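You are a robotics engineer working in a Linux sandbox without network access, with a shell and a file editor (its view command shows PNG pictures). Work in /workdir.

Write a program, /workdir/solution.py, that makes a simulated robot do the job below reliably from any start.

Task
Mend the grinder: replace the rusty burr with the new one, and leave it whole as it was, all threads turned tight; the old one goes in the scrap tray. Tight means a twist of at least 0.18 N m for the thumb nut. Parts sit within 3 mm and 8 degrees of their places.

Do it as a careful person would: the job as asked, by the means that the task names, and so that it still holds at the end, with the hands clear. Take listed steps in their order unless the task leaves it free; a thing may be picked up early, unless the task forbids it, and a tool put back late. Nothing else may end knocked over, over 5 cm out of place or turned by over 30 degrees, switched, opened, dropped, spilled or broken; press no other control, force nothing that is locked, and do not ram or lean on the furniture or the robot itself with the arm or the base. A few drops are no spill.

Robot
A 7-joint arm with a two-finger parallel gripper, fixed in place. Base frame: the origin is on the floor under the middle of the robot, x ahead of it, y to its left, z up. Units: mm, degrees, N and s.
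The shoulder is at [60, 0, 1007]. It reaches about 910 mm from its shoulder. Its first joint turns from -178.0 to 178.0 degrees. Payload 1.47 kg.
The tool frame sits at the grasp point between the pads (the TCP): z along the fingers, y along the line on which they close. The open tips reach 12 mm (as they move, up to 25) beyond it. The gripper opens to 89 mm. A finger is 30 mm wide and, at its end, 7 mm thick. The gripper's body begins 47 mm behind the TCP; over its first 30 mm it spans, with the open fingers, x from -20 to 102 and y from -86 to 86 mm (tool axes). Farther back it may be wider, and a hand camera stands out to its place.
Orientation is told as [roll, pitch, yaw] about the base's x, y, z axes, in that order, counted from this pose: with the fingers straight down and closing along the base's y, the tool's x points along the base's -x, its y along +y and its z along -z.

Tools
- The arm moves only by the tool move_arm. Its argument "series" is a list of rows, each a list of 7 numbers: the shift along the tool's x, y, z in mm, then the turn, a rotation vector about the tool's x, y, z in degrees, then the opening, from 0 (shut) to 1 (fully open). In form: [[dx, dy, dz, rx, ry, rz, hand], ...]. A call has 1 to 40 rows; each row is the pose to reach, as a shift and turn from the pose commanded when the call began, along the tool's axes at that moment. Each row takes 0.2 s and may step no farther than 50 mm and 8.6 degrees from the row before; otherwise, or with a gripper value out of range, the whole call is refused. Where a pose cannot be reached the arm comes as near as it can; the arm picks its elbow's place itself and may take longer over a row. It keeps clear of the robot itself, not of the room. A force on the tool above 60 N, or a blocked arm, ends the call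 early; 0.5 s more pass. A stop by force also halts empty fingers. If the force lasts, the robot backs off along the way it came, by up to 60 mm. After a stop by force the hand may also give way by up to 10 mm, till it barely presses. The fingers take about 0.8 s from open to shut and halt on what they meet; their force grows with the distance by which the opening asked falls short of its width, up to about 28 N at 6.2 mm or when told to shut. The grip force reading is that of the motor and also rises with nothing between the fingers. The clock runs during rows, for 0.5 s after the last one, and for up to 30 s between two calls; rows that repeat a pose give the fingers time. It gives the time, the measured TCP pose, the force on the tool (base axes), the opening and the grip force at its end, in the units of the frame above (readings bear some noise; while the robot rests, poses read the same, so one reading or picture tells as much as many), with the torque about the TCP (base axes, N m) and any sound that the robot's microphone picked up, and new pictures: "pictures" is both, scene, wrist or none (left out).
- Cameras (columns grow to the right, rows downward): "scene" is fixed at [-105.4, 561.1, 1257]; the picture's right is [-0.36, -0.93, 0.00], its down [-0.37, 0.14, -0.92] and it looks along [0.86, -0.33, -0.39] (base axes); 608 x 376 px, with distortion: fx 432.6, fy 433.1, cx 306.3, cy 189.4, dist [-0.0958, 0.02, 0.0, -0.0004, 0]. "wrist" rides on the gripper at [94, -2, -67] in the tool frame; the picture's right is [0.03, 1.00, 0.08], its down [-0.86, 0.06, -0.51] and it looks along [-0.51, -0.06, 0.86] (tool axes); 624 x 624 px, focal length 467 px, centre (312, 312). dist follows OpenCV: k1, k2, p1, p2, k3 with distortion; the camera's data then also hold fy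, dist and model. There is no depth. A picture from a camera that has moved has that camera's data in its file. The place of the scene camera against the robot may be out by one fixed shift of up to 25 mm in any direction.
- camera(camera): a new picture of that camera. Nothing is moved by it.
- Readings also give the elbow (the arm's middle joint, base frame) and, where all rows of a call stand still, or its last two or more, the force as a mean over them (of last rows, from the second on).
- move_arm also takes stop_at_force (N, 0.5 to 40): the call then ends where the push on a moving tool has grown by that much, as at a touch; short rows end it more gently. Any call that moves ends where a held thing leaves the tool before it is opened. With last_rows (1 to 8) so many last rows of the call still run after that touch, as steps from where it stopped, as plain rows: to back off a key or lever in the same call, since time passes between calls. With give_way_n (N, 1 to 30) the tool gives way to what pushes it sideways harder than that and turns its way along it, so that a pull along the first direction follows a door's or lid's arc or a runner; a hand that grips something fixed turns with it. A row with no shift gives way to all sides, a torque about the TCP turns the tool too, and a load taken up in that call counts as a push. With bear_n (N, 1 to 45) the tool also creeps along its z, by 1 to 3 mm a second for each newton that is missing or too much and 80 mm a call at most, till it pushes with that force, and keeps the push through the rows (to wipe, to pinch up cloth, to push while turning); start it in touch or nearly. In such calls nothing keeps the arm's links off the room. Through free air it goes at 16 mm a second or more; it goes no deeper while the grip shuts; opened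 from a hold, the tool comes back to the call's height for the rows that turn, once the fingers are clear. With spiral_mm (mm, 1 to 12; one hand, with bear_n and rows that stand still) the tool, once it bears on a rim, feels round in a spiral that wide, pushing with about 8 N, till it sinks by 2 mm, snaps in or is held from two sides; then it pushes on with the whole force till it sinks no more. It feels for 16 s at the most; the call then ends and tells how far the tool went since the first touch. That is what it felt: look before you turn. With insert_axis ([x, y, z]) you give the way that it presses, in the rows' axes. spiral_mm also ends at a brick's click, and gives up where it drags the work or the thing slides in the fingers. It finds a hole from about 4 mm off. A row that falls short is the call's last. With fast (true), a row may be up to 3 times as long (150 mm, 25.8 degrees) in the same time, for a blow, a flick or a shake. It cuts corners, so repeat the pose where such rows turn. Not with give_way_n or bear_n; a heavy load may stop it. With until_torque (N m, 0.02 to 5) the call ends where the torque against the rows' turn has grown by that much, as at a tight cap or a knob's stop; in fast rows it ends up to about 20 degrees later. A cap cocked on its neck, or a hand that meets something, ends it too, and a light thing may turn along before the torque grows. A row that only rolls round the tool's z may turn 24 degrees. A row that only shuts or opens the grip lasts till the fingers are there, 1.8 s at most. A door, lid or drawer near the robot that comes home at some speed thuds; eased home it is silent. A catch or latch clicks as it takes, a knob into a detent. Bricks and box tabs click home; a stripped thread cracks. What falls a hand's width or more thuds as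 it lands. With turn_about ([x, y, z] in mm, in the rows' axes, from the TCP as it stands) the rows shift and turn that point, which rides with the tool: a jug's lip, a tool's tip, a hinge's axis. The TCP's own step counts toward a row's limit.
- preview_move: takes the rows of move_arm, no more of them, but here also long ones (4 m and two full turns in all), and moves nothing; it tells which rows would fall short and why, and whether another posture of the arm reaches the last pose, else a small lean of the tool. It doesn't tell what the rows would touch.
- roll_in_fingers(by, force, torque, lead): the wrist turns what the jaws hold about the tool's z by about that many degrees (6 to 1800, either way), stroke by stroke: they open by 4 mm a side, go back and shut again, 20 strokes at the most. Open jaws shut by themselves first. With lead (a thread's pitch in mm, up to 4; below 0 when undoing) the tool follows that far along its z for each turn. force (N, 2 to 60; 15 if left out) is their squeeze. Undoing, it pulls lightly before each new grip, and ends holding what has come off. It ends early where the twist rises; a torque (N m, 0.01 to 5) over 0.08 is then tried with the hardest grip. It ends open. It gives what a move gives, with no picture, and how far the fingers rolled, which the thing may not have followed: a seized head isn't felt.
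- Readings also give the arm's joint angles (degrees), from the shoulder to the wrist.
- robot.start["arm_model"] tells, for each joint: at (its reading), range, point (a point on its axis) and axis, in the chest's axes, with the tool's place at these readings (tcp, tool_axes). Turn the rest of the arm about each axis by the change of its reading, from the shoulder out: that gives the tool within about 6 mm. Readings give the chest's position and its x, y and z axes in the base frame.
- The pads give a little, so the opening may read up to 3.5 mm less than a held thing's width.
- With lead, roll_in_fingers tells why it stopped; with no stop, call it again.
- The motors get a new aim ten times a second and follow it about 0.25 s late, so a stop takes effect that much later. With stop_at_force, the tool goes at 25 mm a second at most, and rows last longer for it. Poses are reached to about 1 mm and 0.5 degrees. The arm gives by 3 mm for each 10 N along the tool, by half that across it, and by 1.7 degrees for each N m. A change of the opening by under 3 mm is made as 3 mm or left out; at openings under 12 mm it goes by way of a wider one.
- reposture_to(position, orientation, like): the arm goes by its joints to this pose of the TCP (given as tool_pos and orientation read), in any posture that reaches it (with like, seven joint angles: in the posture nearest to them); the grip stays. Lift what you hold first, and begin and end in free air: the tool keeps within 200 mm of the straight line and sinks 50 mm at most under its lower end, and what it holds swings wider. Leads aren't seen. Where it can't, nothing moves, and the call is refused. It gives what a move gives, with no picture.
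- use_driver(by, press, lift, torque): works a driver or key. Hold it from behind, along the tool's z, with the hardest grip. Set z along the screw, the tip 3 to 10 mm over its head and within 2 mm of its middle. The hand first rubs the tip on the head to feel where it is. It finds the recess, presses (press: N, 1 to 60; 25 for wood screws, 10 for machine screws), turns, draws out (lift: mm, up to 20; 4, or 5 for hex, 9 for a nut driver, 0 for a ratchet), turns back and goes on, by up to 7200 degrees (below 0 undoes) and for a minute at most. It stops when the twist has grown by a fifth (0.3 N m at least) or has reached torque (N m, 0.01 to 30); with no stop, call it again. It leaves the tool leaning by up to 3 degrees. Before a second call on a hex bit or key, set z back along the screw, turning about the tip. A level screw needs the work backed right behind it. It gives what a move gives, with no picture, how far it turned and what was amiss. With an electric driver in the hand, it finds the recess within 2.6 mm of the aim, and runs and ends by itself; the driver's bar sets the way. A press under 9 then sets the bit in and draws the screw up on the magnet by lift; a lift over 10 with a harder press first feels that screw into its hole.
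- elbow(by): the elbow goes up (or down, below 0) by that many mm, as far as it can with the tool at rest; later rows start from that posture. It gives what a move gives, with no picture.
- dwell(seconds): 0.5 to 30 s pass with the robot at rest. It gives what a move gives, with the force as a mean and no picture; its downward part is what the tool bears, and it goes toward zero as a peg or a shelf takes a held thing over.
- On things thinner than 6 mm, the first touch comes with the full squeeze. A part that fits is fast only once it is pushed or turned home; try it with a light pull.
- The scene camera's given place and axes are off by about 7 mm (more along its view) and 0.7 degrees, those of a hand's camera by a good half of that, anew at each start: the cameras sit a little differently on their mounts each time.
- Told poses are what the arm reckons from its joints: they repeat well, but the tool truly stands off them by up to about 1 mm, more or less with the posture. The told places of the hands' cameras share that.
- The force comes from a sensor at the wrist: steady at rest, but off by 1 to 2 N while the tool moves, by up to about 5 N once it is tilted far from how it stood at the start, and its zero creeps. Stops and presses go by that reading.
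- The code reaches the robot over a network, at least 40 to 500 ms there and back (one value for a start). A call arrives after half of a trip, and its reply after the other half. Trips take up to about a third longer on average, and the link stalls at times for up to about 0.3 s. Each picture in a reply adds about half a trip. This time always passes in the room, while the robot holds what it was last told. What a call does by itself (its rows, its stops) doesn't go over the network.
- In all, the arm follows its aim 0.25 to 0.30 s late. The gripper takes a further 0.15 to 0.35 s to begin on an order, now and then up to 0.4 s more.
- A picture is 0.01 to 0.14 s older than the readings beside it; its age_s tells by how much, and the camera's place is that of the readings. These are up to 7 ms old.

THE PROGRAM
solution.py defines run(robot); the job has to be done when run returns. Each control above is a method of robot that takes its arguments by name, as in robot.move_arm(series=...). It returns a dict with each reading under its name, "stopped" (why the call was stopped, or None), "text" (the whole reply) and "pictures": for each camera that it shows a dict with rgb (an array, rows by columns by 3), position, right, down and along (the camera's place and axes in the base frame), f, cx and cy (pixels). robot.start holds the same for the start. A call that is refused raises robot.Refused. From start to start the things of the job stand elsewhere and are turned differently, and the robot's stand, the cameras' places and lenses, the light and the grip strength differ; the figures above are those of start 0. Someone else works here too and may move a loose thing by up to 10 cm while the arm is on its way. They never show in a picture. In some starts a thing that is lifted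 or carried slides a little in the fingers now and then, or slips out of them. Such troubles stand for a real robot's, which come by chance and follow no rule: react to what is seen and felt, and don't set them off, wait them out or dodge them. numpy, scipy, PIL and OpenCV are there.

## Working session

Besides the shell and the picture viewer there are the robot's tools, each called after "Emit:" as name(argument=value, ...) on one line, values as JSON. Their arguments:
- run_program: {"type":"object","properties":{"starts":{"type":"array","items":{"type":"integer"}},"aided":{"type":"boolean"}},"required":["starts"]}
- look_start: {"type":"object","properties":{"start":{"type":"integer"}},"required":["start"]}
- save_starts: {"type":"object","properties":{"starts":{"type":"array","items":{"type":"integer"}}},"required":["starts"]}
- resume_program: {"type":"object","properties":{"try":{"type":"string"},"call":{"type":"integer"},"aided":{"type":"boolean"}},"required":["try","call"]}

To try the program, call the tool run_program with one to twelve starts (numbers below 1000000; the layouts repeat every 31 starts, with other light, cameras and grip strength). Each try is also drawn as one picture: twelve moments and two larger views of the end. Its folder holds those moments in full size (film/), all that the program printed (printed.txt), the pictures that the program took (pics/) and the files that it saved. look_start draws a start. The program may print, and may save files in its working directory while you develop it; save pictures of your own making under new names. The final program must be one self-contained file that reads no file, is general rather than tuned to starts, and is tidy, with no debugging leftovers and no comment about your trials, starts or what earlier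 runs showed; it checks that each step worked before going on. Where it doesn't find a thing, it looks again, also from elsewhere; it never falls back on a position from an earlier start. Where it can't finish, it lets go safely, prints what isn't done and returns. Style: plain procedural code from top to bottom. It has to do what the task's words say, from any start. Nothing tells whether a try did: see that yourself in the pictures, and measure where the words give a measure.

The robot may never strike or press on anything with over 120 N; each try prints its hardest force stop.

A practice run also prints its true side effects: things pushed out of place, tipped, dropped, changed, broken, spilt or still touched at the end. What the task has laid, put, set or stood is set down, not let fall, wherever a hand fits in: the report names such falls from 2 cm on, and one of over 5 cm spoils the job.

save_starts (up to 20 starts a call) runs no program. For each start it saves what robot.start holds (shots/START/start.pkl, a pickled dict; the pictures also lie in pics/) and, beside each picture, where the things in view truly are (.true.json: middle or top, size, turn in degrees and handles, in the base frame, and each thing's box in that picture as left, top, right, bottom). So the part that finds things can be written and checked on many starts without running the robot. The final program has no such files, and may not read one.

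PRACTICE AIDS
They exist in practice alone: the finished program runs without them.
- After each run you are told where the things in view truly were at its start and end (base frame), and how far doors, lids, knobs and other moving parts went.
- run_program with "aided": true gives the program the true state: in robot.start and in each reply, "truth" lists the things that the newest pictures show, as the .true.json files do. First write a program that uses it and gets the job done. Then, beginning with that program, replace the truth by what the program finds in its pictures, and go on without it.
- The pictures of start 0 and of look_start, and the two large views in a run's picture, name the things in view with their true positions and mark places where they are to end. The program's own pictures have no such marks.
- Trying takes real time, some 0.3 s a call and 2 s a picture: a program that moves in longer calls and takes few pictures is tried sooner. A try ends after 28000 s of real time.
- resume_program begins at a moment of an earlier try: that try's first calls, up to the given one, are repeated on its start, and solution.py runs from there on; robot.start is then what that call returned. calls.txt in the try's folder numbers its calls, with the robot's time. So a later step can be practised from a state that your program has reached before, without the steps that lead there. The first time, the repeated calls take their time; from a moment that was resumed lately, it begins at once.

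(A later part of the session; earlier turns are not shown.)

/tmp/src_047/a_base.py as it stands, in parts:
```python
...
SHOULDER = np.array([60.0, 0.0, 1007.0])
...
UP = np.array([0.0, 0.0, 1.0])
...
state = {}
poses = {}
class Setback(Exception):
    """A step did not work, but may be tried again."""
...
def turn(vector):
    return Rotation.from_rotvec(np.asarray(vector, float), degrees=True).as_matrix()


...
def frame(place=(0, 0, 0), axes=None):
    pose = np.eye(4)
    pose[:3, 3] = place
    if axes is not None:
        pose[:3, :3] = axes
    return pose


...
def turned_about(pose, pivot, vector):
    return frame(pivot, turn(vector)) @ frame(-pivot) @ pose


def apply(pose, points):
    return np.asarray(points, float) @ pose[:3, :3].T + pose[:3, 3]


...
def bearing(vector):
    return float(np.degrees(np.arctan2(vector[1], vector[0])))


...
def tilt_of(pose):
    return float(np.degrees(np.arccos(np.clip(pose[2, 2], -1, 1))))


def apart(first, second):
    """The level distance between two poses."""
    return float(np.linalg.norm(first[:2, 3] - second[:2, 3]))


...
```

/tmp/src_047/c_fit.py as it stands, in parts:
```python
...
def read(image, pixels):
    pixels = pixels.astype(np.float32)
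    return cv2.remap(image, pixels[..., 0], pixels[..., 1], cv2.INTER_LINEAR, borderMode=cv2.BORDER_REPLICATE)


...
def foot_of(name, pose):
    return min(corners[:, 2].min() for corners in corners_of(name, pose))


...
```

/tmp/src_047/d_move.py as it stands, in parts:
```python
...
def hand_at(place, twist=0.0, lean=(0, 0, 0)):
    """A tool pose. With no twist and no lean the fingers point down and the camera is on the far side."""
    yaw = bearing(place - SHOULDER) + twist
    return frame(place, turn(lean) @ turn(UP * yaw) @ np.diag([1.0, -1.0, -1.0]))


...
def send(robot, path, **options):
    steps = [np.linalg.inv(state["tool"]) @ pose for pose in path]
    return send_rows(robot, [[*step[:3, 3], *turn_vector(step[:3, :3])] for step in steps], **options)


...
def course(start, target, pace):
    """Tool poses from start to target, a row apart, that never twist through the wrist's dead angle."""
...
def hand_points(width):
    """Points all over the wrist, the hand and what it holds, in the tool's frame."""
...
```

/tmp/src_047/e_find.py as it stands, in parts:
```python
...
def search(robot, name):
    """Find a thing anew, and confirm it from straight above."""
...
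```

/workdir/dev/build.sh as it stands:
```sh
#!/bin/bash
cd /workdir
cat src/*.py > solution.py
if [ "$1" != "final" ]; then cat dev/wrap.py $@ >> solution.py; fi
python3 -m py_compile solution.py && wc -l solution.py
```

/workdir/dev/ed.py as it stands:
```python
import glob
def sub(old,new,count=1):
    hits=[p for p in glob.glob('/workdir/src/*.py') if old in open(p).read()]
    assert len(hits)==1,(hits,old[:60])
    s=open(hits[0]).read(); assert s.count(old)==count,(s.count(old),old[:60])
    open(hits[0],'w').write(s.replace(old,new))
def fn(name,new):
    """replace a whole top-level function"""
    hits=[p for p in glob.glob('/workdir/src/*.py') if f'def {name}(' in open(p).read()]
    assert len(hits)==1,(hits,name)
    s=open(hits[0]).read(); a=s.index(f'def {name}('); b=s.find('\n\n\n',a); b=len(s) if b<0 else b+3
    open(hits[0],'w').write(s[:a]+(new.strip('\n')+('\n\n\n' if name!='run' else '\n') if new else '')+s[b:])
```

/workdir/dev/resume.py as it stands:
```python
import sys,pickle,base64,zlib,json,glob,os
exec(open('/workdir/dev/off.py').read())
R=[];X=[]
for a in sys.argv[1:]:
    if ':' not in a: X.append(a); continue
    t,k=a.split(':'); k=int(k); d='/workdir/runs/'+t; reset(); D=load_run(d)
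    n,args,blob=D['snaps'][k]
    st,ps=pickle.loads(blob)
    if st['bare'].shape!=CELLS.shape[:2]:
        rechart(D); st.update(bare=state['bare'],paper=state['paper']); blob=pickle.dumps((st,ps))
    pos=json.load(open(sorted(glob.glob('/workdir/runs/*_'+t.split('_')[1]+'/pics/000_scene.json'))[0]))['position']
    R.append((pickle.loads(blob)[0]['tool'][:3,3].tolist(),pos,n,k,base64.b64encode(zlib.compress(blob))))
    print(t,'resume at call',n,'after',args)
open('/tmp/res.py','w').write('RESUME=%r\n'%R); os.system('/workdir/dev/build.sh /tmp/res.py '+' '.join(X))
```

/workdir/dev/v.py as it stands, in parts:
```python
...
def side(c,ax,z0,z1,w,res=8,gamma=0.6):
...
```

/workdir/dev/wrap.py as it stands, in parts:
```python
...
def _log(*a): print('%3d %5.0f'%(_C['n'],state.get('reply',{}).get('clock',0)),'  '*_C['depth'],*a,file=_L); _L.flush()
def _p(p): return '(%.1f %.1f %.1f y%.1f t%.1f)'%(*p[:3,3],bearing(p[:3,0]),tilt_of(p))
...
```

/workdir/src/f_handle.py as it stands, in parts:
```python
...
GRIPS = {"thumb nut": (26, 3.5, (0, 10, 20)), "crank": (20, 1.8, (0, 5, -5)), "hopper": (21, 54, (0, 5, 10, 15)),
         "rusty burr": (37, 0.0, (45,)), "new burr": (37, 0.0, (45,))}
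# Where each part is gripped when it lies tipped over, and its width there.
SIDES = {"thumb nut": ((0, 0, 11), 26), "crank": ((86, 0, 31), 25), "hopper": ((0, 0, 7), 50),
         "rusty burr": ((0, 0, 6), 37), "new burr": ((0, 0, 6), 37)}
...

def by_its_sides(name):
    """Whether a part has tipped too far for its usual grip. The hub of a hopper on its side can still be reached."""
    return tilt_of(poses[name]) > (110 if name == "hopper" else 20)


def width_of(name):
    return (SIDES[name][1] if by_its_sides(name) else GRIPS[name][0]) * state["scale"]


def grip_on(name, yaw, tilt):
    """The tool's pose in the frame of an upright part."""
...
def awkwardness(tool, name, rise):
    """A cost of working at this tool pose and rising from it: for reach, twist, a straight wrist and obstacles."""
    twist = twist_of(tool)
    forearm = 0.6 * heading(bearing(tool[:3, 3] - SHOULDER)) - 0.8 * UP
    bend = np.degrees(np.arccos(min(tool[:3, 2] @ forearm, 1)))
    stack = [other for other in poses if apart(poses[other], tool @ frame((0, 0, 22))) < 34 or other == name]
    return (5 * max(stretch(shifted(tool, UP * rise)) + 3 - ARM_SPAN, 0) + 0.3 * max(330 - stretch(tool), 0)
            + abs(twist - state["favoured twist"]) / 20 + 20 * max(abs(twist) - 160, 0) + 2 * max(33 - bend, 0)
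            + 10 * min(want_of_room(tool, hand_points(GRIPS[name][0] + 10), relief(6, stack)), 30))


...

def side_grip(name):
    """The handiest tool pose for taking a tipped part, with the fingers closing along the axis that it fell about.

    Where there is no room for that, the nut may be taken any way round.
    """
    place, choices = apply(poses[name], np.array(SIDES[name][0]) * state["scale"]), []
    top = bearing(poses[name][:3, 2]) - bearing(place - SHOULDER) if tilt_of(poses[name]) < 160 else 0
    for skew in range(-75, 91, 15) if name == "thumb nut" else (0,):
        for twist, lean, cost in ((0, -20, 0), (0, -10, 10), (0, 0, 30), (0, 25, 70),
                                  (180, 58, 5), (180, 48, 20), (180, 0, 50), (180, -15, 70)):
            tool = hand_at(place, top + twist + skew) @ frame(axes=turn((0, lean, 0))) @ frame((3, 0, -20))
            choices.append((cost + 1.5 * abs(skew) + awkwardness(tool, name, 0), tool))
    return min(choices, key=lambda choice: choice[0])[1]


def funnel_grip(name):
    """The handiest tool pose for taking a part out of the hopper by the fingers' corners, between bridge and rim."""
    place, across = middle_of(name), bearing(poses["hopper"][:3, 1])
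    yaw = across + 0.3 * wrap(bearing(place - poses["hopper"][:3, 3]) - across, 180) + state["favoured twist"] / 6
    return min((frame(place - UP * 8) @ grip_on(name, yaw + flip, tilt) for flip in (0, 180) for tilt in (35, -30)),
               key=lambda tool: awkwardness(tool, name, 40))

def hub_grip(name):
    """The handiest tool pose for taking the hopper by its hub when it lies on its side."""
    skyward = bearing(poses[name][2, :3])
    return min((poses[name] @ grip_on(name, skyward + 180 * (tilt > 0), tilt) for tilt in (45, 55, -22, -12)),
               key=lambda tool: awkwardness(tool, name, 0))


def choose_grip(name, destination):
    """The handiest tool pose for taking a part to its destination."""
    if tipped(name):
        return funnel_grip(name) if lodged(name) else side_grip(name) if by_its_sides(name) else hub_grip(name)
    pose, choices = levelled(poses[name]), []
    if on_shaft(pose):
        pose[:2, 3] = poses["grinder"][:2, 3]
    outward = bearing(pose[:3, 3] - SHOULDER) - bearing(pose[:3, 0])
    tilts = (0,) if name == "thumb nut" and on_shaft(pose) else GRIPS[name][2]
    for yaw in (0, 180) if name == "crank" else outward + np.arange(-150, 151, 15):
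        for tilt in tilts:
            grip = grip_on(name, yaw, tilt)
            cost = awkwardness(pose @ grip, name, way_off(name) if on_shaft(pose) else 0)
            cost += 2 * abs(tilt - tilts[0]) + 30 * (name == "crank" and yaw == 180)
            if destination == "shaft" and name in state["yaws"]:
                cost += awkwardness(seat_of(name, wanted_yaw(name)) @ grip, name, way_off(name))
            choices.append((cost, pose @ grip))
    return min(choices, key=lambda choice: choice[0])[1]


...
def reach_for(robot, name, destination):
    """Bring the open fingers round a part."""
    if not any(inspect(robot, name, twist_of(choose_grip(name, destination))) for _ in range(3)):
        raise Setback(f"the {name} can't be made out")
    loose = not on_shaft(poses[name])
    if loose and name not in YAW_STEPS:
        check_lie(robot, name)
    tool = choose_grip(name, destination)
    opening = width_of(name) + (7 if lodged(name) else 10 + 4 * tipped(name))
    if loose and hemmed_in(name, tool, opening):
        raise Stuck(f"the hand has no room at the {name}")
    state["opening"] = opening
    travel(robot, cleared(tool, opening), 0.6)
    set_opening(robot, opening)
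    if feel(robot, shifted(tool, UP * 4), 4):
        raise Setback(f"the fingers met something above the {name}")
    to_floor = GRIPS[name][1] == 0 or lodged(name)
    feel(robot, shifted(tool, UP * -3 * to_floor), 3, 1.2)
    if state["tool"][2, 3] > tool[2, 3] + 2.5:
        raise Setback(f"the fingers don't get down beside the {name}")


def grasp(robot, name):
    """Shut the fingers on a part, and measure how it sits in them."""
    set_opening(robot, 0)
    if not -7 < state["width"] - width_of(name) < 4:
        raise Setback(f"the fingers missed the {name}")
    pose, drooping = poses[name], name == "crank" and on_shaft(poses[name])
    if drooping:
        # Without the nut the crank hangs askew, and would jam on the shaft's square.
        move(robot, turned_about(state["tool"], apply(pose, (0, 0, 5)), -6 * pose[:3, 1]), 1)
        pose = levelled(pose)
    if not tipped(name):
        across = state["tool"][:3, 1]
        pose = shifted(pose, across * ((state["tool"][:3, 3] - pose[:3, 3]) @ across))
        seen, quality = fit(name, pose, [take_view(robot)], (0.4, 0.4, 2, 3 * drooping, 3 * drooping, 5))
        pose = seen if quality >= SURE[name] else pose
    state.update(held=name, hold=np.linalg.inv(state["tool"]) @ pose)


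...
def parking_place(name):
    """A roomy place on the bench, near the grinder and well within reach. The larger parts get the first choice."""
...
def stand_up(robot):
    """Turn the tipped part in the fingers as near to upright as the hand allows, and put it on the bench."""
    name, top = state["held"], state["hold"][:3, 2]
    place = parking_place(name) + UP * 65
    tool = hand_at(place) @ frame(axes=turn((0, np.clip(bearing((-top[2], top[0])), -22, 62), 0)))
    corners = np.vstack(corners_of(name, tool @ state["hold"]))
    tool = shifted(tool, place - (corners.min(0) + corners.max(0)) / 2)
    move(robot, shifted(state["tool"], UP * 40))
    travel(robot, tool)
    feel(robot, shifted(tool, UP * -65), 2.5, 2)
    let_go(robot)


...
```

View /tmp/m.png

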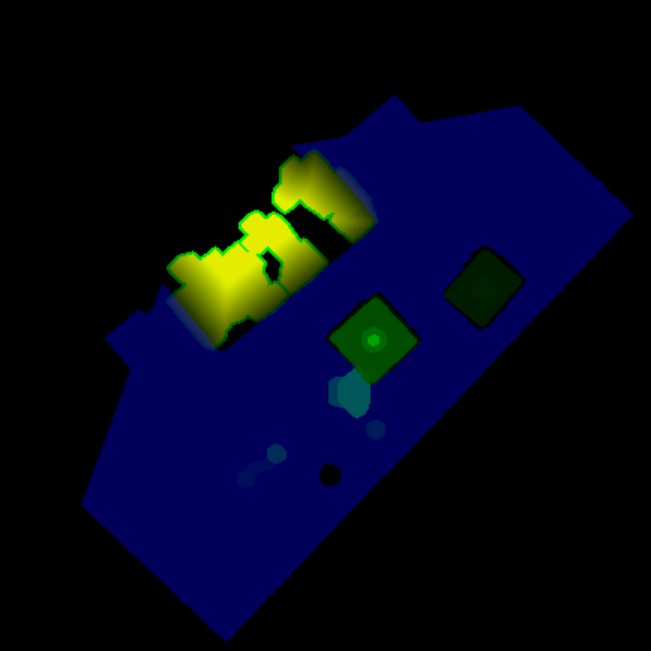

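```bash
cd /workdir && cat > /tmp/e.py <<'EOF'
exec(open('/workdir/dev/ed.py').read())
fn('by_its_sides','')
fn('hub_grip','')
fn('width_of','''
def width_of(name, tool):
    """A part's width between the fingers at this tool pose."""
    place, width = SIDES[name]
    at_side = np.linalg.norm(apply(np.linalg.inv(poses[name]) @ tool, (0, 0, 20)) - place) < 25
    return (width if at_side else GRIPS[name][0]) * state["scale"]
''')
sub(' else side_grip(name) if by_its_sides(name) else hub_grip(name)',' else side_grip(name)')
fn('side_grip','''
def side_grip(name):
    """The handiest tool pose for taking a tipped part, with the fingers closing along the axis that it fell about.

    Where there is no room for that, the nut may be taken any way round. The hopper is best taken by its hub.
    """
    pose, choices = poses[name], []
    place = apply(pose, np.array(SIDES[name][0]) * state["scale"])
    top = bearing(pose[:3, 2]) - bearing(place - SHOULDER) if tilt_of(pose) < 170 else 0
    ways = [(0, 0, 30), (0, 25, 70), (180, 0, 50), (180, -15, 70)]
    if name != "hopper":
        ways += [(0, -20, 0), (0, -10, 10), (180, 58, 5), (180, 48, 20)]
    elif tilt_of(pose) < 110:
        choices += [(0, pose @ grip_on(name, bearing(pose[2]) + 180 * (tilt > 0), tilt)) for tilt in (45, 55, -22)]
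    for skew in range(-75, 91, 15) if name == "thumb nut" else (0,):
        for twist, lean, cost in ways:
            tool = hand_at(place, top + twist + skew) @ frame(axes=turn((0, lean, 0))) @ frame((3, 0, -20))
            choices.append((cost + 1.5 * abs(skew), tool))
    return min(choices, key=lambda choice: choice[0] + awkwardness(choice[1], name, 0))[1]
''')
sub('opening = width_of(name) +','opening = width_of(name, tool) +')
sub('state["width"] - width_of(name) <','state["width"] - width_of(name, state["tool"]) <')
sub('hand_points(GRIPS[name][0] + 10)','hand_points(width_of(name, tool) + 10)')
sub('''    place = parking_place(name) + UP * 65
    tool = hand_at(place) @ frame(axes=turn((0, np.clip(bearing((-top[2], top[0])), -22, 62), 0)))
''','''    place, lean = parking_place(name) + UP * 65, bearing((-top[2], top[0]))
    if name == "hopper" and state["width"] > 35:
        # Upright, a hopper held by its foot would overhang the fingers, so it is laid on its side.
        lean -= np.copysign(68, lean)
    tool = hand_at(place) @ frame(axes=turn((0, np.clip(lean, -22, 62), 0)))
''')
EOF
python3 /tmp/e.py && grep -n "width_of" src/*.py; python3 dev/resume.py 047_start48:5
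```

```text
src/f_handle.py:25:def width_of(name, tool):
src/f_handle.py:49:            + 10 * min(want_of_room(tool, hand_points(width_of(name, tool) + 10), relief(6, stack)), 30))
src/f_handle.py:133:    opening = width_of(name, tool) + (7 if lodged(name) else 10 + 4 * tipped(name))
src/f_handle.py:150:    if not -7 < state["width"] - width_of(name, state["tool"]) < 4:
1516 solution.py
047_start48 resume at call 201 after ['new burr', 'shaft']
```

Emit:
resume_program(try="047_start48", call=201, aided=true)

```text
start 48: the program ran to its end; ended at 717 s after 161 calls; force stops 0; side effects: none; picture: runs/048_start48/film.png
truly, at the start (base frame, mm): coffee grinder middle [518.0, 350.0, 811.0], turned -47.0 degrees; new burr middle [250.0, 440.0, 744.0], turned 142.0 degrees; hopper middle [521.0, 352.0, 836.0], turned -47.0 degrees; crank middle [550.0, 321.0, 884.0], turned -47.0 degrees; thumb nut middle [521.0, 352.0, 889.0], turned 133.0 degrees; mill scrap top [623.0, 134.0, 735.0], turned -41.0 degrees
truly, at the end (base frame, mm): coffee grinder middle [518.0, 350.0, 811.0], turned -47.0 degrees; new burr middle [521.0, 352.0, 818.0], turned 113.0 degrees; hopper middle [415.0, 397.0, 764.0], turned -21.0 degrees; crank middle [269.0, 577.0, 751.0], turned -50.0 degrees; thumb nut middle [341.0, 349.0, 743.0], turned 39.0 degrees; rusty burr middle [623.0, 134.0, 747.0], turned -71.0 degrees; mill scrap top [623.0, 134.0, 735.0], turned -41.0 degrees; leaflet middle [697.0, 562.0, 854.0], turned -50.0 degrees
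Trying again: the fingers missed the hopper.
Trying again: the fingers missed the hopper.
Trying again: the fingers missed the hopper.
Trying again: the fingers missed the hopper.
Trying again: the fingers missed the hopper.
Trying again: the fingers missed the hopper.
Trying again: the fingers missed the hopper.
Trying again: the fingers missed the hopper.
Trying again: the fingers missed the hopper.
Trying again: the fingers missed the hopper.
Giving up the hopper could not be brought to the shaft
```

```bash
cd /workdir && d=runs/048_start48; head -12 $d/log.txt | cut -c1-150; sed -n 5,13p $d/moves.txt | dev/c 170; ls $d/pics | head -5; cat dev/sf.py | head -20; python3 dev/sf.py 048_start48 203:c:1
```

```text
201   361  > transfer hopper shaft
203   365    track hopper True q0.64 (416.6 428.3 755.2 y-77.6 t68.1) TRUE [416.0, 400.0] z696.0 y-20.0 t68
210   382    feel False tool-target [-0.4 -1.2 -0.3] F [0.3, 0.1, -0.2]
211   384    feel False tool-target [-0.2  1.1 -0.1] F [0.2, 0.1, -0.4]
212   386    > free_the_hand
214   390    > search hopper
216   396      spot hopper True (415.7 428.2 756.2 y-91.2 t69.1) TRUE [416.0, 399.0] z695.0 y-21.0 t68
218   399      spot hopper True (416.1 427.6 756.1 y-76.6 t69.0) TRUE [416.0, 399.0] z695.0 y-21.0 t68
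220   402    track hopper True q0.63 (416.2 427.4 756.0 y-76.1 t68.8) TRUE [416.0, 399.0] z695.0 y-21.0 t68
227   419    feel False tool-target [ 0.2 -0.5 -0.3] F [0.1, 0.0, 0.1]
228   421    feel False tool-target [0.3 0.7 0.6] F [0.3, 0.2, -0.1]
229   423    > free_the_hand
206   375 24  [416.0,420.0,846.3] [0.0,-0.3,89.0] F [1.1,1.0,0.1] T [-0.14,0.11,-0.01] w 60.3 J [57,23,-8,108,4,49,138] 
207   376 1  [415.9,418.5,846.8] [0.1,0.3,89.6] F [0.4,0.1,-0.4] T [-0.03,0.05,-0.01] w 60.3 J [57,23,-8,107,4,50,137] 
208   376 1  [416.9,420.3,846.5] [0.0,-0.2,89.1] F [0.7,0.5,-0.1] T [-0.07,0.09,-0.01] w 60.3 J [57,23,-8,107,4,50,138] 
209   377 2  [417.0,420.1,846.3] [0.0,-0.2,89.1] F [0.3,0.2,0.0] T [-0.04,0.03,-0.01] w 60.3 J [57,23,-8,107,4,50,138] 
210   382 22 {'sf': 4} [416.1,418.2,781.3] [0.1,0.3,89.1] F [0.3,0.1,-0.2] T [-0.03,0.04,0.0] w 60.3 J [56,30,-7,109,5,42,137] 
211   384 5 {'sf': 3} [416.3,420.5,777.5] [0.0,-0.2,89.1] F [0.2,0.1,-0.4] T [-0.04,0.01,-0.01] w 60.3 J [56,30,-7,109,6,41,137] 
212   386 2  [416.5,420.4,777.8] [0.0,-0.2,89.1] F [0.3,0.1,-0.3] T [-0.04,0.02,-0.01] w 54.3 J [56,30,-7,109,6,41,137] 
213   388 2  [416.5,420.4,777.8] [0.0,-0.2,89.1] F [0.3,0.2,-0.3] T [-0.05,0.03,-0.01] w 63.7 J [56,30,-7,109,6,41,137] 
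214   390 5  [416.8,419.9,846.2] [0.0,-0.2,89.1] F [0.6,0.0,-0.6] T [-0.02,0.08,-0.01] w 63.7 J [57,23,-8,107,4,50,138] 
239_wrist.json
239_wrist.png
241_wrist.json
241_wrist.png
256_wrist.json
exec(open('/workdir/dev/off.py').read())
reset(); ims=[]
N={'n':'thumb nut','c':'crank','h':'hopper','r':'rusty burr','b':'new burr','g':'grinder','w':'grinder with hopper'}
for a in sys.argv[1:]:
    if '_start' in a: D=load_run('/workdir/runs/'+a); continue
    n,name,*z=a.split(':'); ims.append(show_fit(D,int(n),N[name],float(z[0]) if z else 2))
mont(ims,4,'/tmp/m.png')Traceback (most recent call last):
  File "/workdir/dev/sf.py", line 6, in <module>
    n,name,*z=a.split(':'); ims.append(show_fit(D,int(n),N[name],float(z[0]) if z else 2))
                                       ~~~~~~~~^^^^^^^^^^^^^^^^^^^^^^^^^^^^^^^^^^^^^^^^^^
  File "<string>", line 44, in show_fit
  File "<string>", line 41, in best_fit
ValueError: max() iterable argument is empty
```

View /tmp/m.png

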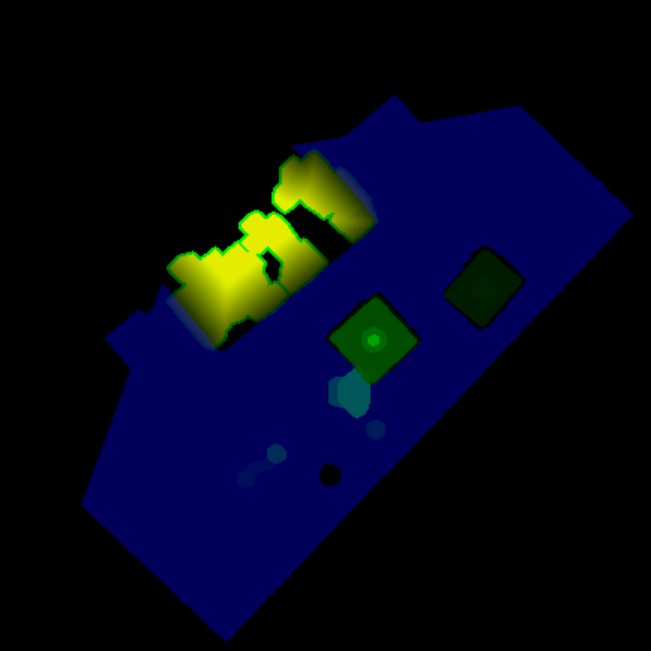

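```bash
cd /workdir && cat > /tmp/e.py <<'EOF'
exec(open('/workdir/dev/ed.py').read())
sub('"hopper": ((0, 0, 7), 50),','"hopper": ((0, 0, 0), 50),')
sub('''    ways = [(0, 0, 30),''','''    depth = frame((3, 0, -12 if name == "hopper" else -20))
    ways = [(0, 0, 30),''')
sub('''frame(axes=turn((0, lean, 0))) @ frame((3, 0, -20))''','''frame(axes=turn((0, lean, 0))) @ depth''')
EOF
python3 /tmp/e.py; python3 dev/resume.py 047_start48:5;  python3 dev/sf.py 047_start48 203:h:1
```

```text
1517 solution.py
047_start48 resume at call 201 after ['new burr', 'shaft']
```

Emit:
resume_program(try="047_start48", call=201, aided=true)

```text
start 48: the program ran to its end; ended at 766 s after 247 calls; force stops 0; side effects: none; picture: runs/049_start48/film.png
truly, at the start (base frame, mm): coffee grinder middle [518.0, 350.0, 811.0], turned -47.0 degrees; new burr middle [250.0, 440.0, 744.0], turned 142.0 degrees; hopper middle [521.0, 352.0, 836.0], turned -47.0 degrees; crank middle [550.0, 321.0, 884.0], turned -47.0 degrees; thumb nut middle [521.0, 352.0, 889.0], turned 133.0 degrees; mill scrap top [623.0, 134.0, 735.0], turned -41.0 degrees
truly, at the end (base frame, mm): coffee grinder middle [518.0, 349.0, 811.0], turned -47.0 degrees; new burr middle [521.0, 352.0, 818.0], turned 113.0 degrees; hopper middle [521.0, 352.0, 836.0], turned 132.0 degrees; crank middle [548.0, 321.0, 886.0], turned -49.0 degrees; thumb nut middle [521.0, 352.0, 887.0], turned 5.0 degrees; rusty burr middle [623.0, 134.0, 747.0], turned -71.0 degrees; mill scrap top [623.0, 134.0, 735.0], turned -41.0 degrees; leaflet middle [697.0, 562.0, 854.0], turned -50.0 degrees; scrap tray middle [623.0, 134.0, 743.0], turned -41.0 degrees
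The thumb nut is tightened to 0.29 N m.
[]
```

```bash
cd /workdir && grep -c . runs/049_start48/log.txt; sed -n 1,32p runs/049_start48/log.txt | cut -c1-140; cat > dev/drops.py <<'EOF'

# ---- staged drops
_glide=glide; _R={'rng':None,'left':4}
def glide(robot,target,pace,**options):
    if _R['rng'] is None: _R['rng']=np.random.default_rng(int(abs(np.sum(robot.start['pictures']['scene']['position']))*1000))
    r=_R['rng']; name=state['held']; d=np.linalg.norm(target[:3,3]-state['tool'][:3,3])
    if name and not options and d>40 and _R['left'] and r.random()<d/800:
        _R['left']-=1; path=course(state['tool'],target,10); p=path[r.integers(len(path))]
        _glide(robot,turned_about(p,apply(p,(0,0,22)),r.normal(0,4,3)),pace)
        state['held']=None; _log('DROPPED',name,_p(poses[name]),'h%.0f'%(foot_of(name,poses[name])-state['bench']),'r%.0f'%apart(poses[name],poses['grinder']))
        state['opening']=state['width']+8; send(robot,[state['tool']]*3); state['opening']=0.
        print('drop',name)
        raise Setback(f"the {name} slipped out of the fingers")
    return _glide(robot,target,pace,**options)
_print=print
def print(*a,**k):
    if 'slipped out' not in str(a[0]) or k: _print(*a,**k)
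EOF
dev/build.sh dev/drops.py
```

```text
93
201   361  > transfer hopper shaft
203   365    track hopper True q0.63 (416.7 428.6 755.2 y-86.9 t68.1) TRUE [416.0, 400.0] z696.0 y-20.0 t68
209   382    feel False tool-target [ 0.2 -0.9 -0.1] F [0.4, 0.1, -0.4]
210   384    feel False tool-target [ 0.2 -0.4  0.7] F [0.2, 0.2, 0.1]
211   386    grasp hopper w 47.3 q0.63 hold [-3.5  0.3 12.6] [ -0.1 -68.    0.1] TRUE [416.0, 400.0] z696.0 y-19.0 t68
212   388    feel False tool-target [-0.3  0.5 -0.1] F [0.2, 0.2, -2.0]
212   388    > stand_up
218   402      feel True tool-target [ 0.2  0.3 40.9] F [0.2, 0.3, -0.3]
220   406    > free_the_hand
222   408    > search hopper
224   411      spot hopper True (380.2 456.5 754.8 y44.5 t67.8) TRUE [397.0, 479.0] z696.0 y125.0 t68
226   413      spot hopper True (380.3 456.0 754.9 y53.6 t67.8) TRUE [397.0, 479.0] z696.0 y125.0 t68
228   416    track hopper True q0.70 (380.1 455.8 755.0 y52.9 t67.9) TRUE [397.0, 479.0] z696.0 y125.0 t68
236   430    feel False tool-target [ 0.2  0.2 -0.1] F [0.2, 0.3, 0.1]
237   432    feel False tool-target [-0.3 -0.   0.4] F [0.2, 0.1, -0.1]
238   433    grasp hopper w 20.0 q0.70 hold [-53.9   0.1  56.3] [ -0.1 -55.1   0. ] TRUE [397.0, 479.0] z696.0 y125.0 t68
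239   435    feel False tool-target [-0.1 -0.7  0.2] F [0.1, -0.3, -1.7]
239   435    > stand_up
242   445      feel True tool-target [ 0.7  0.8 30. ] F [0.7, 0.4, -0.7]
244   447    > free_the_hand
246   450    > search hopper
250   458      spot hopper True (403.6 483.5 732.2 y101.9 t0.0) TRUE [403.0, 483.0] z732.0 y102.0 t0
252   461      spot hopper True (403.4 483.3 732.2 y101.8 t0.0) TRUE [403.0, 483.0] z732.0 y102.0 t0
254   464    track hopper True q0.89 (402.7 483.0 732.2 y102.0 t0.0) TRUE [403.0, 483.0] z732.0 y102.0 t0
261   476    feel False tool-target [-0.4 -0.3 -0.8] F [0.4, -0.1, 0.0]
262   478    feel False tool-target [0.5 0.4 1.2] F [0.2, -0.1, 0.0]
264   480    grasp hopper w 20.0 q0.91 hold [-1.5  0.2 75.6] [-0.1 -0.3  0. ] TRUE [403.0, 483.0] z732.0 y102.0 t0
265   482    feel False tool-target [-0.3  0.3  0.2] F [0.3, -0.3, -1.9]
265   482    > thread_on
269   487      track grinder True q0.94 (520.2 352.0 732.2 y43.0 t0.0) TRUE [518.0, 350.0] z732.0 y-47.0 t0
269   487      check_hold q0.88 hold [-1.5  0.2 75.6] [-0.1 -0.3  0. ] (520.5 351.8 902.9 y132.8 t0.2) TRUE [521.0, 353.0] z903.0 y133.0 t0
274   503      feel True tool-target [ 0.4 -0.2  5. ] F [-0.1, -0.4, -0.1]
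1533 solution.py
```

Emit:
run_program(starts=[55,56,57,58,59,60,61,62,63,64,65,66], aided=true)

```text
start 55: the program ran to its end; ended at 802 s after 440 calls; force stops 0; side effects: none; picture: runs/050_start55/film.png
truly, at the start (base frame, mm): coffee grinder middle [442.0, 487.0, 826.0], turned -70.0 degrees; new burr middle [320.0, 597.0, 756.0], turned 97.0 degrees; hopper middle [446.0, 488.0, 853.0], turned -70.0 degrees; crank middle [461.0, 446.0, 903.0], turned -70.0 degrees; thumb nut middle [446.0, 488.0, 909.0], turned 29.0 degrees; rusty burr middle [446.0, 488.0, 834.0], turned -70.0 degrees; mill scrap top [721.0, 266.0, 747.0], turned -28.0 degrees
truly, at the end (base frame, mm): coffee grinder middle [441.0, 488.0, 826.0], turned -69.0 degrees; new burr middle [352.0, 720.0, 756.0], turned -141.0 degrees; hopper middle [563.0, 338.0, 775.0], turned -91.0 degrees; crank middle [197.0, 650.0, 763.0], turned -72.0 degrees; thumb nut middle [293.0, 510.0, 755.0], turned 105.0 degrees; rusty burr middle [722.0, 266.0, 759.0], turned 13.0 degrees; mill scrap top [721.0, 266.0, 747.0], turned -28.0 degrees
drop new burr
Trying again: the fingers missed the new burr.
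Trying again: the fingers missed the new burr.
drop new burr
drop new burr
Giving up: the new burr could not be brought to the shaft.
Not done: new burr to the shaft, hopper to the shaft, crank to the shaft, thumb nut to the shaft, tighten the thumb nut, last look.

start 56: the program ran to its end; ended at 361 s after 259 calls; force stops 0; side effects: none; picture: runs/050_start56/film.png
truly, at the start (base frame, mm): coffee grinder middle [552.0, 348.0, 837.0], turned 23.0 degrees; new burr middle [300.0, 528.0, 761.0], turned 124.0 degrees; hopper middle [551.0, 351.0, 866.0], turned 23.0 degrees; crank middle [593.0, 370.0, 922.0], turned 23.0 degrees; thumb nut middle [550.0, 351.0, 924.0], turned 23.0 degrees; rusty burr middle [550.0, 351.0, 845.0], turned 23.0 degrees; mill scrap top [710.0, 137.0, 752.0], turned -41.0 degrees
truly, at the end (base frame, mm): coffee grinder middle [552.0, 348.0, 837.0], turned 23.0 degrees; new burr middle [300.0, 528.0, 761.0], turned 124.0 degrees; hopper middle [550.0, 352.0, 866.0], turned 23.0 degrees; crank middle [682.0, 472.0, 760.0], turned 156.0 degrees; thumb nut middle [527.0, 361.0, 883.0], turned -102.0 degrees; mill scrap top [710.0, 137.0, 752.0], turned -41.0 degrees
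drop thumb nut
Taking the crank off first: the hand has no room at the thumb nut.
drop crank
Taking the hopper off first: the crank is nowhere to be seen.
Trying again: the arm fell short of a pose.
Trying again: the arm fell short of a pose.
Trying again: the arm fell short of a pose.
Trying again: the arm fell short of a pose.
Trying again: the arm fell short of a pose.
Trying again: the arm fell short of a pose.
Trying again: the arm fell short of a pose.
Trying again: the arm fell short of a pose.
Trying again: the arm fell short of a pose.
Trying again: the arm fell short of a pose.
Giving up: the hopper could not be brought to the bench.
Not done: hopper to the bench, crank to the open bench, crank to the bench, thumb nut to the open bench, thumb nut to the bench, crank to the bench, hopper to the bench, rusty burr to the tray, new burr to the shaft, hopper to the shaft, crank to the shaft, thumb nut to the shaft, tighten the thumb nut, last look.

start 57: the program ran to its end; ended at 1334 s after 760 calls; force stops 0; side effects: none; picture: runs/050_start57/film.png
truly, at the start (base frame, mm): coffee grinder middle [423.0, 556.0, 833.0], turned -28.0 degrees; new burr middle [487.0, 311.0, 761.0], turned 2.0 degrees; hopper middle [425.0, 560.0, 861.0], turned -28.0 degrees; crank middle [464.0, 539.0, 915.0], turned -28.0 degrees; thumb nut middle [425.0, 560.0, 916.0], turned -28.0 degrees; rusty burr middle [425.0, 560.0, 841.0], turned -28.0 degrees; mill scrap top [736.0, 127.0, 752.0], turned -27.0 degrees
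truly, at the end (base frame, mm): coffee grinder middle [425.0, 558.0, 833.0], turned -28.0 degrees; new burr middle [427.0, 561.0, 841.0], turned 7.0 degrees; hopper middle [228.0, 574.0, 781.0], turned 156.0 degrees; crank middle [510.0, 530.0, 769.0], turned 49.0 degrees; thumb nut middle [396.0, 388.0, 761.0], turned -61.0 degrees; rusty burr middle [737.0, 127.0, 765.0], turned -75.0 degrees; mill scrap top [736.0, 127.0, 752.0], turned -27.0 degrees; leaflet middle [775.0, 548.0, 888.0], turned -45.0 degrees
Trying again: the hopper does not go down the shaft.
drop hopper
drop crank
drop crank
drop crank
Taking the hopper off first: the hand has no room at the crank.
Trying again: the fingers met something above the crank.
Trying again: the fingers met something above the crank.
Trying again: the fingers met something above the crank.
Trying again: the fingers met something above the crank.
Trying again: the fingers met something above the crank.
Trying again: the fingers met something above the crank.
Trying again: the fingers met something above the crank.
Trying again: the fingers met something above the crank.
Trying again: the fingers met something above the crank.
Trying again: the fingers met something above the crank.
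Giving up: the crank could not be brought to the open bench.
Not done: crank to the open bench, hopper to the shaft, crank to the shaft, thumb nut to the shaft, tighten the thumb nut, last look.

start 58: the program ran to its end; ended at 523 s after 301 calls; force stops 0; side effects: mill burr worn on the floor; mill burr worn was dropped, not set down; picture: runs/050_start58/film.png
truly, at the start (base frame, mm): coffee grinder middle [239.0, 537.0, 814.0], turned -7.0 degrees; new burr middle [509.0, 370.0, 747.0], turned 83.0 degrees; hopper middle [239.0, 541.0, 840.0], turned -7.0 degrees; crank middle [281.0, 535.0, 888.0], turned -7.0 degrees; thumb nut middle [239.0, 541.0, 893.0], turned -171.0 degrees; mill scrap top [626.0, 207.0, 739.0], turned -56.0 degrees; scrap tray middle [626.0, 207.0, 747.0], turned -56.0 degrees
truly, at the end (base frame, mm): coffee grinder middle [239.0, 537.0, 814.0], turned -7.0 degrees; new burr middle [509.0, 370.0, 747.0], turned 83.0 degrees; hopper middle [414.0, 485.0, 765.0], turned -10.0 degrees; thumb nut middle [284.0, 668.0, 746.0], turned 29.0 degrees; rusty burr middle [480.0, -121.0, 8.0], turned 176.0 degrees; mill scrap top [626.0, 207.0, 739.0], turned -56.0 degrees
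drop thumb nut
drop rusty burr
drop rusty burr
Giving up: the rusty burr is nowhere to be seen.
Not done: rusty burr to the tray, new burr to the shaft, hopper to the shaft, crank to the shaft, thumb nut to the shaft, tighten the thumb nut, last look.

start 59: the program ran to its end; ended at 1358 s after 712 calls; force stops 0; side effects: none; picture: runs/050_start59/film.png
truly, at the start (base frame, mm): coffee grinder middle [572.0, 277.0, 829.0], turned -61.0 degrees; new burr middle [403.0, 478.0, 760.0], turned -66.0 degrees; hopper middle [576.0, 278.0, 856.0], turned -61.0 degrees; crank middle [597.0, 241.0, 907.0], turned -61.0 degrees; thumb nut middle [576.0, 278.0, 910.0], turned 112.0 degrees; mill scrap top [669.0, 106.0, 751.0], turned -47.0 degrees
truly, at the end (base frame, mm): coffee grinder middle [574.0, 276.0, 829.0], turned -61.0 degrees; new burr middle [577.0, 278.0, 837.0], turned -64.0 degrees; hopper middle [578.0, 278.0, 856.0], turned 120.0 degrees; crank middle [597.0, 239.0, 908.0], turned -64.0 degrees; thumb nut middle [578.0, 278.0, 909.0], turned -36.0 degrees; rusty burr middle [669.0, 107.0, 764.0], turned -79.0 degrees; mill scrap top [669.0, 106.0, 751.0], turned -47.0 degrees; scrap tray middle [669.0, 106.0, 759.0], turned -47.0 degrees
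drop crank
Trying again: the fingers don't get down beside the new burr.
drop hopper
drop crank
Trying again: the fingers missed the crank.
drop crank
The thumb nut is tightened to 0.29 N m.
The grinder is mended.

start 60: the program ran to its end; ended at 730 s after 387 calls; force stops 0; side effects: none; picture: runs/050_start60/film.png
truly, at the start (base frame, mm): coffee grinder middle [624.0, 363.0, 835.0], turned -20.0 degrees; new burr middle [443.0, 458.0, 761.0], turned 5.0 degrees; hopper middle [626.0, 367.0, 863.0], turned -20.0 degrees; crank middle [669.0, 351.0, 919.0], turned -20.0 degrees; thumb nut middle [626.0, 367.0, 920.0], turned -20.0 degrees; rusty burr middle [626.0, 367.0, 843.0], turned -20.0 degrees; mill scrap top [740.0, 109.0, 751.0], turned -62.0 degrees
truly, at the end (base frame, mm): coffee grinder middle [624.0, 363.0, 835.0], turned -20.0 degrees; new burr middle [445.0, 434.0, 761.0], turned 4.0 degrees; hopper middle [376.0, 447.0, 781.0], turned -73.0 degrees; crank middle [590.0, 201.0, 769.0], turned -24.0 degrees; thumb nut middle [456.0, 353.0, 760.0], turned 46.0 degrees; rusty burr middle [740.0, 107.0, 765.0], turned -50.0 degrees; mill scrap top [740.0, 109.0, 751.0], turned -62.0 degrees
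drop hopper
Trying again: the fingers met something above the new burr.
Trying again: the fingers met something above the new burr.
Trying again: the fingers met something above the new burr.
Trying again: the fingers met something above the new burr.
Trying again: the fingers met something above the new burr.
Trying again: the fingers met something above the new burr.
Trying again: the fingers met something above the new burr.
Trying again: the fingers met something above the new burr.
Trying again: the fingers met something above the new burr.
Trying again: the fingers met something above the new burr.
Giving up: the new burr could not be brought to the shaft.
Not done: new burr to the shaft, hopper to the shaft, crank to the shaft, thumb nut to the shaft, tighten the thumb nut, last look.

start 61: the program ran to its end; ended at 358 s after 217 calls; force stops 0; side effects: mill burr worn on the floor; mill burr worn was dropped, not set down; mill hopper was dropped, not set down; mill nut was dropped, not set down; picture: runs/050_start61/film.png
truly, at the start (base frame, mm): coffee grinder middle [550.0, 457.0, 820.0], turned -36.0 degrees; new burr middle [459.0, 362.0, 749.0], turned 6.0 degrees; hopper middle [552.0, 461.0, 847.0], turned -36.0 degrees; crank middle [588.0, 435.0, 900.0], turned -36.0 degrees; thumb nut middle [552.0, 461.0, 903.0], turned 139.0 degrees; mill scrap top [568.0, 287.0, 740.0], turned 33.0 degrees
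truly, at the end (base frame, mm): coffee grinder middle [551.0, 457.0, 820.0], turned -36.0 degrees; new burr middle [459.0, 362.0, 749.0], turned 6.0 degrees; hopper middle [422.0, 531.0, 771.0], turned -13.0 degrees; crank middle [643.0, 143.0, 756.0], turned -46.0 degrees; thumb nut middle [223.0, 579.0, 748.0], turned -112.0 degrees; rusty burr middle [262.0, 0.0, 9.0], turned 38.0 degrees; mill scrap top [568.0, 287.0, 740.0], turned 33.0 degrees
drop thumb nut
drop hopper
drop rusty burr
Giving up: the rusty burr is nowhere to be seen.
Not done: rusty burr to the tray, new burr to the shaft, hopper to the shaft, crank to the shaft, thumb nut to the shaft, tighten the thumb nut, last look.

start 62: the program ran to its end; ended at 414 s after 220 calls; force stops 0; side effects: none; picture: runs/050_start62/film.png
truly, at the start (base frame, mm): coffee grinder middle [596.0, 432.0, 829.0], turned -73.0 degrees; new burr middle [522.0, 546.0, 756.0], turned -162.0 degrees; hopper middle [600.0, 433.0, 857.0], turned -73.0 degrees; crank middle [613.0, 390.0, 911.0], turned -73.0 degrees; thumb nut middle [600.0, 433.0, 913.0], turned -73.0 degrees; mill scrap top [772.0, 114.0, 746.0], turned -56.0 degrees
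truly, at the end (base frame, mm): coffee grinder middle [596.0, 432.0, 829.0], turned -73.0 degrees; new burr middle [522.0, 546.0, 756.0], turned -162.0 degrees; hopper middle [605.0, 416.0, 884.0], turned -74.0 degrees; crank middle [339.0, 557.0, 764.0], turned -71.0 degrees; thumb nut middle [424.0, 466.0, 755.0], turned -172.0 degrees; rusty burr middle [600.0, 434.0, 837.0], turned -73.0 degrees; mill scrap top [772.0, 114.0, 746.0], turned -56.0 degrees
drop thumb nut
drop hopper
Giving up: the hopper is nowhere to be seen.
Not done: hopper to the bench, rusty burr to the tray, new burr to the shaft, hopper to the shaft, crank to the shaft, thumb nut to the shaft, tighten the thumb nut, last look.

start 63: the program ran to its end; ended at 826 s after 439 calls; force stops 0; side effects: mill nut is still touched; mill crank is still touched; picture: runs/050_start63/film.png
truly, at the start (base frame, mm): coffee grinder middle [535.0, 237.0, 834.0], turned -91.0 degrees; new burr middle [450.0, 423.0, 759.0], turned -9.0 degrees; hopper middle [539.0, 237.0, 863.0], turned -91.0 degrees; crank middle [538.0, 191.0, 919.0], turned -91.0 degrees; thumb nut middle [539.0, 237.0, 920.0], turned -91.0 degrees; rusty burr middle [539.0, 237.0, 842.0], turned -91.0 degrees; mill scrap top [741.0, 43.0, 749.0], turned -45.0 degrees
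truly, at the end (base frame, mm): coffee grinder middle [540.0, 238.0, 834.0], turned -89.0 degrees; hopper middle [544.0, 239.0, 863.0], turned -88.0 degrees; crank middle [546.0, 188.0, 910.0], turned -89.0 degrees; thumb nut middle [720.0, 233.0, 849.0], turned 88.0 degrees; rusty burr middle [741.0, 41.0, 762.0], turned 6.0 degrees; mill scrap top [736.0, 36.0, 749.0], turned -41.0 degrees; scrap tray middle [736.0, 36.0, 757.0], turned -41.0 degrees; leaflet middle [739.0, 586.0, 882.0], turned -47.0 degrees
drop thumb nut
drop hopper
drop hopper
Trying again: the fingers don't get down beside the thumb nut.
Trying again: the arm was stopped: stopped in row 5: the arm was blocked (hand on something outside); the commanded pose is now the measured one.
Trying again: the arm was stopped: stopped in row 5: the arm was blocked (hand on something outside); the commanded pose is now the measured one.
Trying again: the arm was stopped: stopped in row 5: the arm was blocked (hand on something outside); the commanded pose is now the measured one.
Trying again: the arm was stopped: stopped in row 5: the arm was blocked (hand on something outside); the commanded pose is now the measured one.
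Trying again: the arm was stopped: stopped in row 5: the arm was blocked (hand on something outside); the commanded pose is now the measured one.
Trying again: the arm was stopped: stopped in row 5: the arm was blocked (hand on something outside); the commanded pose is now the measured one.
Trying again: the arm was stopped: stopped in row 5: the arm was blocked (hand on something outside); the commanded pose is now the measured one.
Trying again: the arm was stopped: stopped in row 5: the arm was blocked (hand on something outside); the commanded pose is now the measured one.
Giving up: the thumb nut could not be brought to the shaft.
Not done: thumb nut to the shaft, tighten the thumb nut, last look, hand clear (there is no smooth way to a pose).

start 64: the program ran to its end; ended at 953 s after 546 calls; force stops 0; side effects: none; picture: runs/050_start64/film.png
truly, at the start (base frame, mm): coffee grinder middle [539.0, 457.0, 812.0], turned -96.0 degrees; new burr middle [310.0, 608.0, 743.0], turned -106.0 degrees; hopper middle [542.0, 456.0, 838.0], turned -96.0 degrees; crank middle [538.0, 414.0, 888.0], turned -96.0 degrees; thumb nut middle [542.0, 456.0, 890.0], turned 64.0 degrees; mill scrap top [694.0, 240.0, 735.0], turned -30.0 degrees
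truly, at the end (base frame, mm): coffee grinder middle [540.0, 458.0, 812.0], turned -96.0 degrees; new burr middle [544.0, 457.0, 819.0], turned -113.0 degrees; hopper middle [544.0, 459.0, 838.0], turned -95.0 degrees; crank middle [538.0, 416.0, 888.0], turned -98.0 degrees; thumb nut middle [544.0, 458.0, 890.0], turned 51.0 degrees; rusty burr middle [695.0, 240.0, 747.0], turned 2.0 degrees; mill scrap top [694.0, 240.0, 735.0], turned -30.0 degrees; scrap tray middle [694.0, 240.0, 743.0], turned -30.0 degrees; leaflet middle [630.0, 727.0, 860.0], turned -49.0 degrees
drop crank
drop new burr
drop hopper
drop crank
The thumb nut is tightened to 0.30 N m.
The grinder is mended.

start 65: the program ran to its end; ended at 1085 s after 606 calls; force stops 0; side effects: none; picture: runs/050_start65/film.png
truly, at the start (base frame, mm): coffee grinder middle [673.0, 305.0, 812.0], turned -15.0 degrees; new burr middle [537.0, 425.0, 743.0], turned 33.0 degrees; hopper middle [674.0, 308.0, 838.0], turned -15.0 degrees; crank middle [716.0, 297.0, 886.0], turned -15.0 degrees; thumb nut middle [674.0, 308.0, 892.0], turned 28.0 degrees; mill scrap top [768.0, 113.0, 734.0], turned -59.0 degrees
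truly, at the end (base frame, mm): coffee grinder middle [674.0, 305.0, 812.0], turned -14.0 degrees; new burr middle [675.0, 309.0, 819.0], turned 19.0 degrees; hopper middle [675.0, 309.0, 838.0], turned -13.0 degrees; crank middle [715.0, 298.0, 889.0], turned -15.0 degrees; thumb nut middle [675.0, 309.0, 890.0], turned -154.0 degrees; rusty burr middle [769.0, 113.0, 747.0], turned -32.0 degrees; mill scrap top [770.0, 113.0, 734.0], turned -59.0 degrees; scrap tray middle [770.0, 113.0, 743.0], turned -59.0 degrees
drop crank
drop hopper
drop hopper
drop hopper
The thumb nut is tightened to 0.34 N m.
The grinder is mended.

start 66: the program ran to its end; ended at 802 s after 434 calls; force stops 0; side effects: mill crank on the floor; mill nut was dropped, not set down; picture: runs/050_start66/film.png
truly, at the start (base frame, mm): coffee grinder middle [472.0, 374.0, 822.0], turned -52.0 degrees; new burr middle [491.0, 573.0, 751.0], turned -122.0 degrees; hopper middle [475.0, 377.0, 849.0], turned -52.0 degrees; crank middle [503.0, 342.0, 900.0], turned -52.0 degrees; thumb nut middle [475.0, 377.0, 904.0], turned 29.0 degrees; rusty burr middle [475.0, 377.0, 829.0], turned -52.0 degrees; mill scrap top [722.0, 105.0, 742.0], turned -47.0 degrees
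truly, at the end (base frame, mm): coffee grinder middle [473.0, 375.0, 822.0], turned -52.0 degrees; new burr middle [476.0, 378.0, 829.0], turned -135.0 degrees; hopper middle [593.0, 237.0, 770.0], turned -60.0 degrees; crank middle [491.0, 77.0, 9.0], turned -32.0 degrees; thumb nut middle [359.0, 436.0, 750.0], turned 123.0 degrees; rusty burr middle [722.0, 105.0, 755.0], turned 33.0 degrees; mill scrap top [722.0, 105.0, 742.0], turned -47.0 degrees
drop thumb nut
drop crank
drop crank
Taking the hopper off first: the crank is nowhere to be seen.
Giving up: the crank is nowhere to be seen.
Not done: crank to the open bench, hopper to the shaft, crank to the shaft, thumb nut to the shaft, tighten the thumb nut, last look.
```

```bash
cd /workdir && cat > dev/t15.py <<'EOF'
import sys,re,glob,numpy as np
for d in sorted(glob.glob('/workdir/runs/%s_*'%sys.argv[1])):
    L=[l for l in open(d+'/log.txt').read().split('\n') if l]
    for i,l in enumerate(L):
        m=re.search(r'DROPPED (.*) \((\S+) (\S+) .*\) (h\S+) (r\S+)',l)
        if not m: continue
        t=[x for x in L[i+1:] if m.group(1) in x and 'TRUE' in x][:1]
        if t:
            xy=eval(re.search(r'TRUE (\[[^]]*\])',t[0]).group(1)); s='d%.0f %s %s'%(np.hypot(xy[0]-float(m.group(2)),xy[1]-float(m.group(3))),t[0].split()[-3],t[0].split()[-1])
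        print(d[-2:],l.split()[0],m.group(1),m.group(4),m.group(5),s if t else '?')
EOF
python3 dev/t15.py 050 | sort -k3,3 | column -c 160
```

```text
bash: column: command not found
```

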